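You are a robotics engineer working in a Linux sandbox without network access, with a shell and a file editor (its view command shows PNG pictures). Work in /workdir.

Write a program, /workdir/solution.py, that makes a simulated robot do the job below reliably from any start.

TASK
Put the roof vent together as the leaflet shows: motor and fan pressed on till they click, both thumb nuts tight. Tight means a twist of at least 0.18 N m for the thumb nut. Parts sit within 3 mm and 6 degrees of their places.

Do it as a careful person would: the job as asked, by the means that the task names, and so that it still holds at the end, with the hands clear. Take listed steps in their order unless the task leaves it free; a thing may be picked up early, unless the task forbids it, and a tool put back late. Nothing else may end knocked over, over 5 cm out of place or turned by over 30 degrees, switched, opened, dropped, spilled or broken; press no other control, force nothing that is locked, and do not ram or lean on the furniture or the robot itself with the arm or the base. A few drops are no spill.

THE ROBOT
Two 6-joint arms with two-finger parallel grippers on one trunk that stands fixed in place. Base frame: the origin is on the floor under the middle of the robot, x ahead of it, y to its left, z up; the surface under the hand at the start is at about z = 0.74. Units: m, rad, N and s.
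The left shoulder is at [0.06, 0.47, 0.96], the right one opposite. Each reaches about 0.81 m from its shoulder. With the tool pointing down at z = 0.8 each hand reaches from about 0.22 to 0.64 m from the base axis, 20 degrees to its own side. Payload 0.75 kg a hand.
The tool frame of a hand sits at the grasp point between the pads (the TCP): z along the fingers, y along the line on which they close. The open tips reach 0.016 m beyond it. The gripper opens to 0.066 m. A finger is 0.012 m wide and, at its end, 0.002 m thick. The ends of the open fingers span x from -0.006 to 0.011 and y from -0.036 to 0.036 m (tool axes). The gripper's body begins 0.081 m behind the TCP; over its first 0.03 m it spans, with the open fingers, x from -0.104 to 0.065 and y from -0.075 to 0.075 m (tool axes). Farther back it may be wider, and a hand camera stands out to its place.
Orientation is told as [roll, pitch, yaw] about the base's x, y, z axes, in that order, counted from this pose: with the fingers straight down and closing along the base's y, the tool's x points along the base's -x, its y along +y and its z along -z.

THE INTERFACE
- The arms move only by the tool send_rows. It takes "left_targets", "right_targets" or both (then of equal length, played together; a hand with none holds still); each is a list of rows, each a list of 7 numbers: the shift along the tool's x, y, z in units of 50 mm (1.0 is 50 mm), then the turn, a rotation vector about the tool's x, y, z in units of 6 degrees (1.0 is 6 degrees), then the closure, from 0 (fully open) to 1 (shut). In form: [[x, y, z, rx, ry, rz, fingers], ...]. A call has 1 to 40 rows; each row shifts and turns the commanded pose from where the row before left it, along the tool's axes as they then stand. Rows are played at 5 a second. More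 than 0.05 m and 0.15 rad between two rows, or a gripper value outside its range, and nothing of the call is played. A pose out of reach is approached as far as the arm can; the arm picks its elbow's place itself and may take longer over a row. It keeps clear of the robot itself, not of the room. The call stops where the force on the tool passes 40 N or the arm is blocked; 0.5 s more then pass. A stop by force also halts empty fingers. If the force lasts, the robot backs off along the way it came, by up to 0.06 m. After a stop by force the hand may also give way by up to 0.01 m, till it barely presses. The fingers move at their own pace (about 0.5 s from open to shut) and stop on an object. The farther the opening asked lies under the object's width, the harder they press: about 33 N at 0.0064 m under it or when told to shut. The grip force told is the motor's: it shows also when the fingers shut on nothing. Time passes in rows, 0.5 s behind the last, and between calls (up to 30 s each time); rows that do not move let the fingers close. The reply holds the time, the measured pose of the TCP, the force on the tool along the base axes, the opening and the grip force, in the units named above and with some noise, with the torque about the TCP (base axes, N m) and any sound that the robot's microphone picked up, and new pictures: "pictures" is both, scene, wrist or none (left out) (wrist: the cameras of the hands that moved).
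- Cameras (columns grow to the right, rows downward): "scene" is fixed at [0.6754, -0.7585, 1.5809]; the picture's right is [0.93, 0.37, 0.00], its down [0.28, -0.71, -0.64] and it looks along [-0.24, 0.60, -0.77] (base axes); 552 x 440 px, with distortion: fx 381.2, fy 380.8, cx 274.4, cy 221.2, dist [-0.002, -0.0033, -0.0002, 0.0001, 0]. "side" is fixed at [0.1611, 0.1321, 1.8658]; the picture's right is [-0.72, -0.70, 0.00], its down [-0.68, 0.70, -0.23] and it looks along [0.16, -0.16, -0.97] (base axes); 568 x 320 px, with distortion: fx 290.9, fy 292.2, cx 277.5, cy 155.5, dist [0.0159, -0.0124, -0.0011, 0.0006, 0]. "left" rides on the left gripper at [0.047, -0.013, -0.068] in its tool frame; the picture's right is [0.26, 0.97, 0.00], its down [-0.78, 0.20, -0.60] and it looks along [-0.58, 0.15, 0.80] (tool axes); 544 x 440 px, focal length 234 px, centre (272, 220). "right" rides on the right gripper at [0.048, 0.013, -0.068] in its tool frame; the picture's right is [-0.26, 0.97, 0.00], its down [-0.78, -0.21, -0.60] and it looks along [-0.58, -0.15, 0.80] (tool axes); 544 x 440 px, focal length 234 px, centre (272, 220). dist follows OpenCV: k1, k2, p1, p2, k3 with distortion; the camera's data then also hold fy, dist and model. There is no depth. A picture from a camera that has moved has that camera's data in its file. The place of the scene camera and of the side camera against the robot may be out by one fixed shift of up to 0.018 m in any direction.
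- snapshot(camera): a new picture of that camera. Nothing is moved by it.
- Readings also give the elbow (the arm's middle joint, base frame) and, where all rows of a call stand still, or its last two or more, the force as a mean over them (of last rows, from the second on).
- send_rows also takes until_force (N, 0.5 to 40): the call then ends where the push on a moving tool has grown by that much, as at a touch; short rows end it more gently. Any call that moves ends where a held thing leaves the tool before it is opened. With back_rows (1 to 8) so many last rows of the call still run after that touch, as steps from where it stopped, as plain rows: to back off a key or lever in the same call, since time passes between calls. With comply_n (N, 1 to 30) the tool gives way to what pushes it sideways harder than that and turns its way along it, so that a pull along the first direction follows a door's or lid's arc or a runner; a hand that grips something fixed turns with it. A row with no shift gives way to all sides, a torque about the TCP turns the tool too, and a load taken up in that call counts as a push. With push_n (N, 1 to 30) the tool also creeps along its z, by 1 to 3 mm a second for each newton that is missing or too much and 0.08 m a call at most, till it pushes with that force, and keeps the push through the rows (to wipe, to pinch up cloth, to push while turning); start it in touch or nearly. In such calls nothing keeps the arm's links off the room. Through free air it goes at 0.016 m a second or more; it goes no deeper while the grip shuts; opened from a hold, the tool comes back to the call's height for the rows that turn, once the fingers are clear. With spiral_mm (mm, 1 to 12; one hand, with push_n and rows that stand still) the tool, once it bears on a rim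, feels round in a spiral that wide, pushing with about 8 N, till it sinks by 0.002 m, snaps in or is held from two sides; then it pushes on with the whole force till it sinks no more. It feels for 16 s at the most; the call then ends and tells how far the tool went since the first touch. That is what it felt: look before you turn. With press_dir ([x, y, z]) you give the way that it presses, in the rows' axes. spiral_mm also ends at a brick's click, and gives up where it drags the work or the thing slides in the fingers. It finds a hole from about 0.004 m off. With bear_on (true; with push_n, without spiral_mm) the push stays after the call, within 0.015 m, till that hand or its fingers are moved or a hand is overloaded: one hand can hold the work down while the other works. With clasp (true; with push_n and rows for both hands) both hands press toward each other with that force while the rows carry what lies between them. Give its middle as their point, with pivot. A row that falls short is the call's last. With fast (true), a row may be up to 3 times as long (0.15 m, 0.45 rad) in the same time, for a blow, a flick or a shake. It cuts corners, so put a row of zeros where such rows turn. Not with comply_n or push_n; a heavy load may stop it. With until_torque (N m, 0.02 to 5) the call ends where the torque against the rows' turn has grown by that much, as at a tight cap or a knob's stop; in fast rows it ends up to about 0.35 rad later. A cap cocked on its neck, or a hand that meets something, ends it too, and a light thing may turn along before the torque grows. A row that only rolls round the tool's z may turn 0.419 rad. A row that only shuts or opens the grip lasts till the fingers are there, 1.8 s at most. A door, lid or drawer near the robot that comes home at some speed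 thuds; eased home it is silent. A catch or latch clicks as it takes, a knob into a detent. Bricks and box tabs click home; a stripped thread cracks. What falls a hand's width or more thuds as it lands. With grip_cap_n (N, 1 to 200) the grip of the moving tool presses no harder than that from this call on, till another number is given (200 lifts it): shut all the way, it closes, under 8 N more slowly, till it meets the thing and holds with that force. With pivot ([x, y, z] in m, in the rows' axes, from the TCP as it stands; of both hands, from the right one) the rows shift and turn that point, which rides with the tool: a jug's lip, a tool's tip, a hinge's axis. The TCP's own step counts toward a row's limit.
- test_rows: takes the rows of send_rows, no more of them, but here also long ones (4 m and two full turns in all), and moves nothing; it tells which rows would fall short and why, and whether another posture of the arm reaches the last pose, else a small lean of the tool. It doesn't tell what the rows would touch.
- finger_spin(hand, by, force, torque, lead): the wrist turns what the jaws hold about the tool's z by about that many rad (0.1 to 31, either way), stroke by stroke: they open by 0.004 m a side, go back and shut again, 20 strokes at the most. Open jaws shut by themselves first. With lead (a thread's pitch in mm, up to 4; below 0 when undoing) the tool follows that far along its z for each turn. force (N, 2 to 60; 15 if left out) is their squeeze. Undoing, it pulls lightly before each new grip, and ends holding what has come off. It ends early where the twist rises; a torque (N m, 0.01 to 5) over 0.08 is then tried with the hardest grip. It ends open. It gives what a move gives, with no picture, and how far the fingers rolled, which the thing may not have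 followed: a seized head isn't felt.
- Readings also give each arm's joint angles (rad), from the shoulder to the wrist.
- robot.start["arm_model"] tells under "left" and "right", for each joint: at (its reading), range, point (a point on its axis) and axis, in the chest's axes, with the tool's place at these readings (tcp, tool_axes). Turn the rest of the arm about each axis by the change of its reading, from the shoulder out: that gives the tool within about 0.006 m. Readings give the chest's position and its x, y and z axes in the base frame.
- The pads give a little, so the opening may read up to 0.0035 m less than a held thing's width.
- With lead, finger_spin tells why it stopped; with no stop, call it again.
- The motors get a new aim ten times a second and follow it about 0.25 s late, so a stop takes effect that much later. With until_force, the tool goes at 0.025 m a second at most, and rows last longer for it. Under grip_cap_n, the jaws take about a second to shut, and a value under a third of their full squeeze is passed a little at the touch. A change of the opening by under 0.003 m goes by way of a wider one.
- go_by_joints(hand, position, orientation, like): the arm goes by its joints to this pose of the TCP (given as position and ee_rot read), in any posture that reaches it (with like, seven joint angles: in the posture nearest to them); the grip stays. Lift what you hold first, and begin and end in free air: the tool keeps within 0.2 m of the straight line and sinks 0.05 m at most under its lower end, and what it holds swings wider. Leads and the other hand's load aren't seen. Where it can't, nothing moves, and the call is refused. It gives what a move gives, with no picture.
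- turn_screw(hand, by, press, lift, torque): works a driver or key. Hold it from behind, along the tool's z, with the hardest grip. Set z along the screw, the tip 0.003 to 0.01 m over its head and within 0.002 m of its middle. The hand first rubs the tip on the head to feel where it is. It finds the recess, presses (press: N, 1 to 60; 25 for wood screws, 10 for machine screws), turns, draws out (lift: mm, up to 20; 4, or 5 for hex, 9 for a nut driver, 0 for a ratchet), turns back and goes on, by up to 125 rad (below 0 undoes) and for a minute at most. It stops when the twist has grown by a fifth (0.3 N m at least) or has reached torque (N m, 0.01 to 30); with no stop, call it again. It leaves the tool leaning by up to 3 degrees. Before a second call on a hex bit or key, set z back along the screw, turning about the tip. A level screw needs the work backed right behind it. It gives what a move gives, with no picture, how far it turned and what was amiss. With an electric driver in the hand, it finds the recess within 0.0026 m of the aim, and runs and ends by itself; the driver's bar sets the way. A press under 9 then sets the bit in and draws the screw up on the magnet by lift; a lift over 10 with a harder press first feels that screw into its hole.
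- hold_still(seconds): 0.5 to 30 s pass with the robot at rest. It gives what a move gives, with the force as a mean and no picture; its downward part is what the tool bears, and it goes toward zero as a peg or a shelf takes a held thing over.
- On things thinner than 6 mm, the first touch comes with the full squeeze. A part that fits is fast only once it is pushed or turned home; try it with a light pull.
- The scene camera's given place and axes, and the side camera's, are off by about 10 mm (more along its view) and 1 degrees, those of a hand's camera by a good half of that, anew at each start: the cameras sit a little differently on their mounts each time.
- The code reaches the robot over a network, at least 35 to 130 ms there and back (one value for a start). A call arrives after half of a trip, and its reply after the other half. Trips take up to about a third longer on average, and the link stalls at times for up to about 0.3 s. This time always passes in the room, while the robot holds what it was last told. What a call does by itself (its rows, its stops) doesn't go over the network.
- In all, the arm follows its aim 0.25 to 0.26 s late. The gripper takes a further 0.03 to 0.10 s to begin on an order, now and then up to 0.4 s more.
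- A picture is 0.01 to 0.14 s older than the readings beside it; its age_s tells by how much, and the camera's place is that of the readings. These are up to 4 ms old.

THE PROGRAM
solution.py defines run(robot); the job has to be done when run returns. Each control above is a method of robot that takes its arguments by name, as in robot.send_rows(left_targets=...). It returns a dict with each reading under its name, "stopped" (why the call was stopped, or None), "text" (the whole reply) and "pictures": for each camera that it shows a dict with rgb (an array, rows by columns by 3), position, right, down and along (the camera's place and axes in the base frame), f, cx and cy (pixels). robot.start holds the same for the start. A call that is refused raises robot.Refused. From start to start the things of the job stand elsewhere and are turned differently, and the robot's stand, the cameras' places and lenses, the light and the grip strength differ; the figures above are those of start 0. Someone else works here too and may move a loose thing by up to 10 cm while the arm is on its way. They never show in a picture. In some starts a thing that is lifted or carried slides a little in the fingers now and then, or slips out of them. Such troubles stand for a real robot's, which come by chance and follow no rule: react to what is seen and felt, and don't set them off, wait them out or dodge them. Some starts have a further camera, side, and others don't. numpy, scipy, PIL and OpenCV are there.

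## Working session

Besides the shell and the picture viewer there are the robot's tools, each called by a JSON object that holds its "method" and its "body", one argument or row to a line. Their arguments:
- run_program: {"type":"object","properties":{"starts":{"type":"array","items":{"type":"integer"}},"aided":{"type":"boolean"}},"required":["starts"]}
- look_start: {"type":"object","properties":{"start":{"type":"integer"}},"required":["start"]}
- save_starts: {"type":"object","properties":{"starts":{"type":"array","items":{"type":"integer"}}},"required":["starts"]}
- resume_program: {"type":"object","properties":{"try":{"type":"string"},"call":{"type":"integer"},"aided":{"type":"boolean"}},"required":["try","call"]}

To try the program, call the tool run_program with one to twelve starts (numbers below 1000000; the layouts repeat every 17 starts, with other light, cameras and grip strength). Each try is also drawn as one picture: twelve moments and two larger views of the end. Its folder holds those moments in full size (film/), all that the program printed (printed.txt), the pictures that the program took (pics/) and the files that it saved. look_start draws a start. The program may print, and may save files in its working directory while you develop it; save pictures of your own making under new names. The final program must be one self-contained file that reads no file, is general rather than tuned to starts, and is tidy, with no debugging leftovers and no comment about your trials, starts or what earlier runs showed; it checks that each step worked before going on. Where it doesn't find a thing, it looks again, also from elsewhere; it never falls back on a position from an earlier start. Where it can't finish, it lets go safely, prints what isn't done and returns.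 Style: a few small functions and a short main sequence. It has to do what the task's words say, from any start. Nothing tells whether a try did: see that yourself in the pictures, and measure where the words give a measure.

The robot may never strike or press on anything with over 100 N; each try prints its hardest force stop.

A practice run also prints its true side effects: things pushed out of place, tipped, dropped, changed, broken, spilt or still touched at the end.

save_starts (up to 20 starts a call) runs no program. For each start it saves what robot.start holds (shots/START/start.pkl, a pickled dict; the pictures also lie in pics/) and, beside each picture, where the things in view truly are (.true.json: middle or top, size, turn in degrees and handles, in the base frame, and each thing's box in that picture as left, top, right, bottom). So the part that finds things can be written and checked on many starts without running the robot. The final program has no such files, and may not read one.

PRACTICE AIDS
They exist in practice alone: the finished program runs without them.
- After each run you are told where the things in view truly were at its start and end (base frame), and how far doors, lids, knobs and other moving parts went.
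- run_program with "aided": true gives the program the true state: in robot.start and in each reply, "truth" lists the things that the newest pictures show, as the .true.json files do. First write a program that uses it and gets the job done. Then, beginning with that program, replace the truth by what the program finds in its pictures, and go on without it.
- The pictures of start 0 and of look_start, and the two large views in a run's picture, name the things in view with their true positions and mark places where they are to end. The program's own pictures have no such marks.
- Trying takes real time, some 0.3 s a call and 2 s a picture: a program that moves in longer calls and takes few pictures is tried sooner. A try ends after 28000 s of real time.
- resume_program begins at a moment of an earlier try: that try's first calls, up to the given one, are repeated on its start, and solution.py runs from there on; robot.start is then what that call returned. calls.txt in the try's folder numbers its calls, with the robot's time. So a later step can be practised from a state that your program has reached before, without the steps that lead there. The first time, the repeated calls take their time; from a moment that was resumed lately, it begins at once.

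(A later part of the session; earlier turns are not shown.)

View /workdir/view/a.jpg

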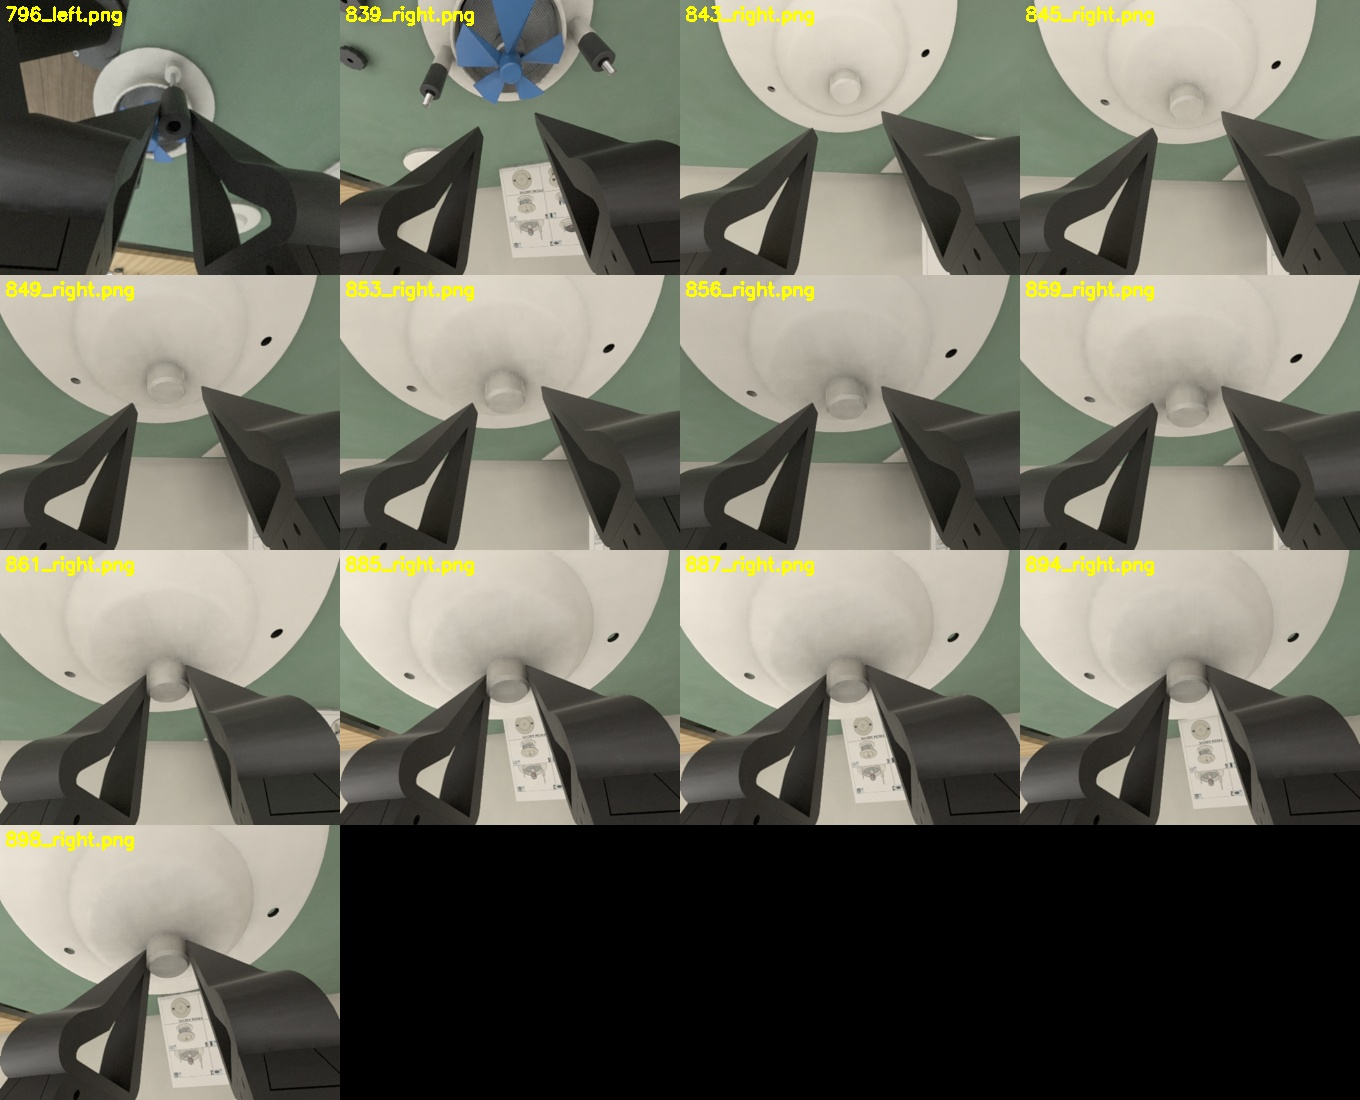

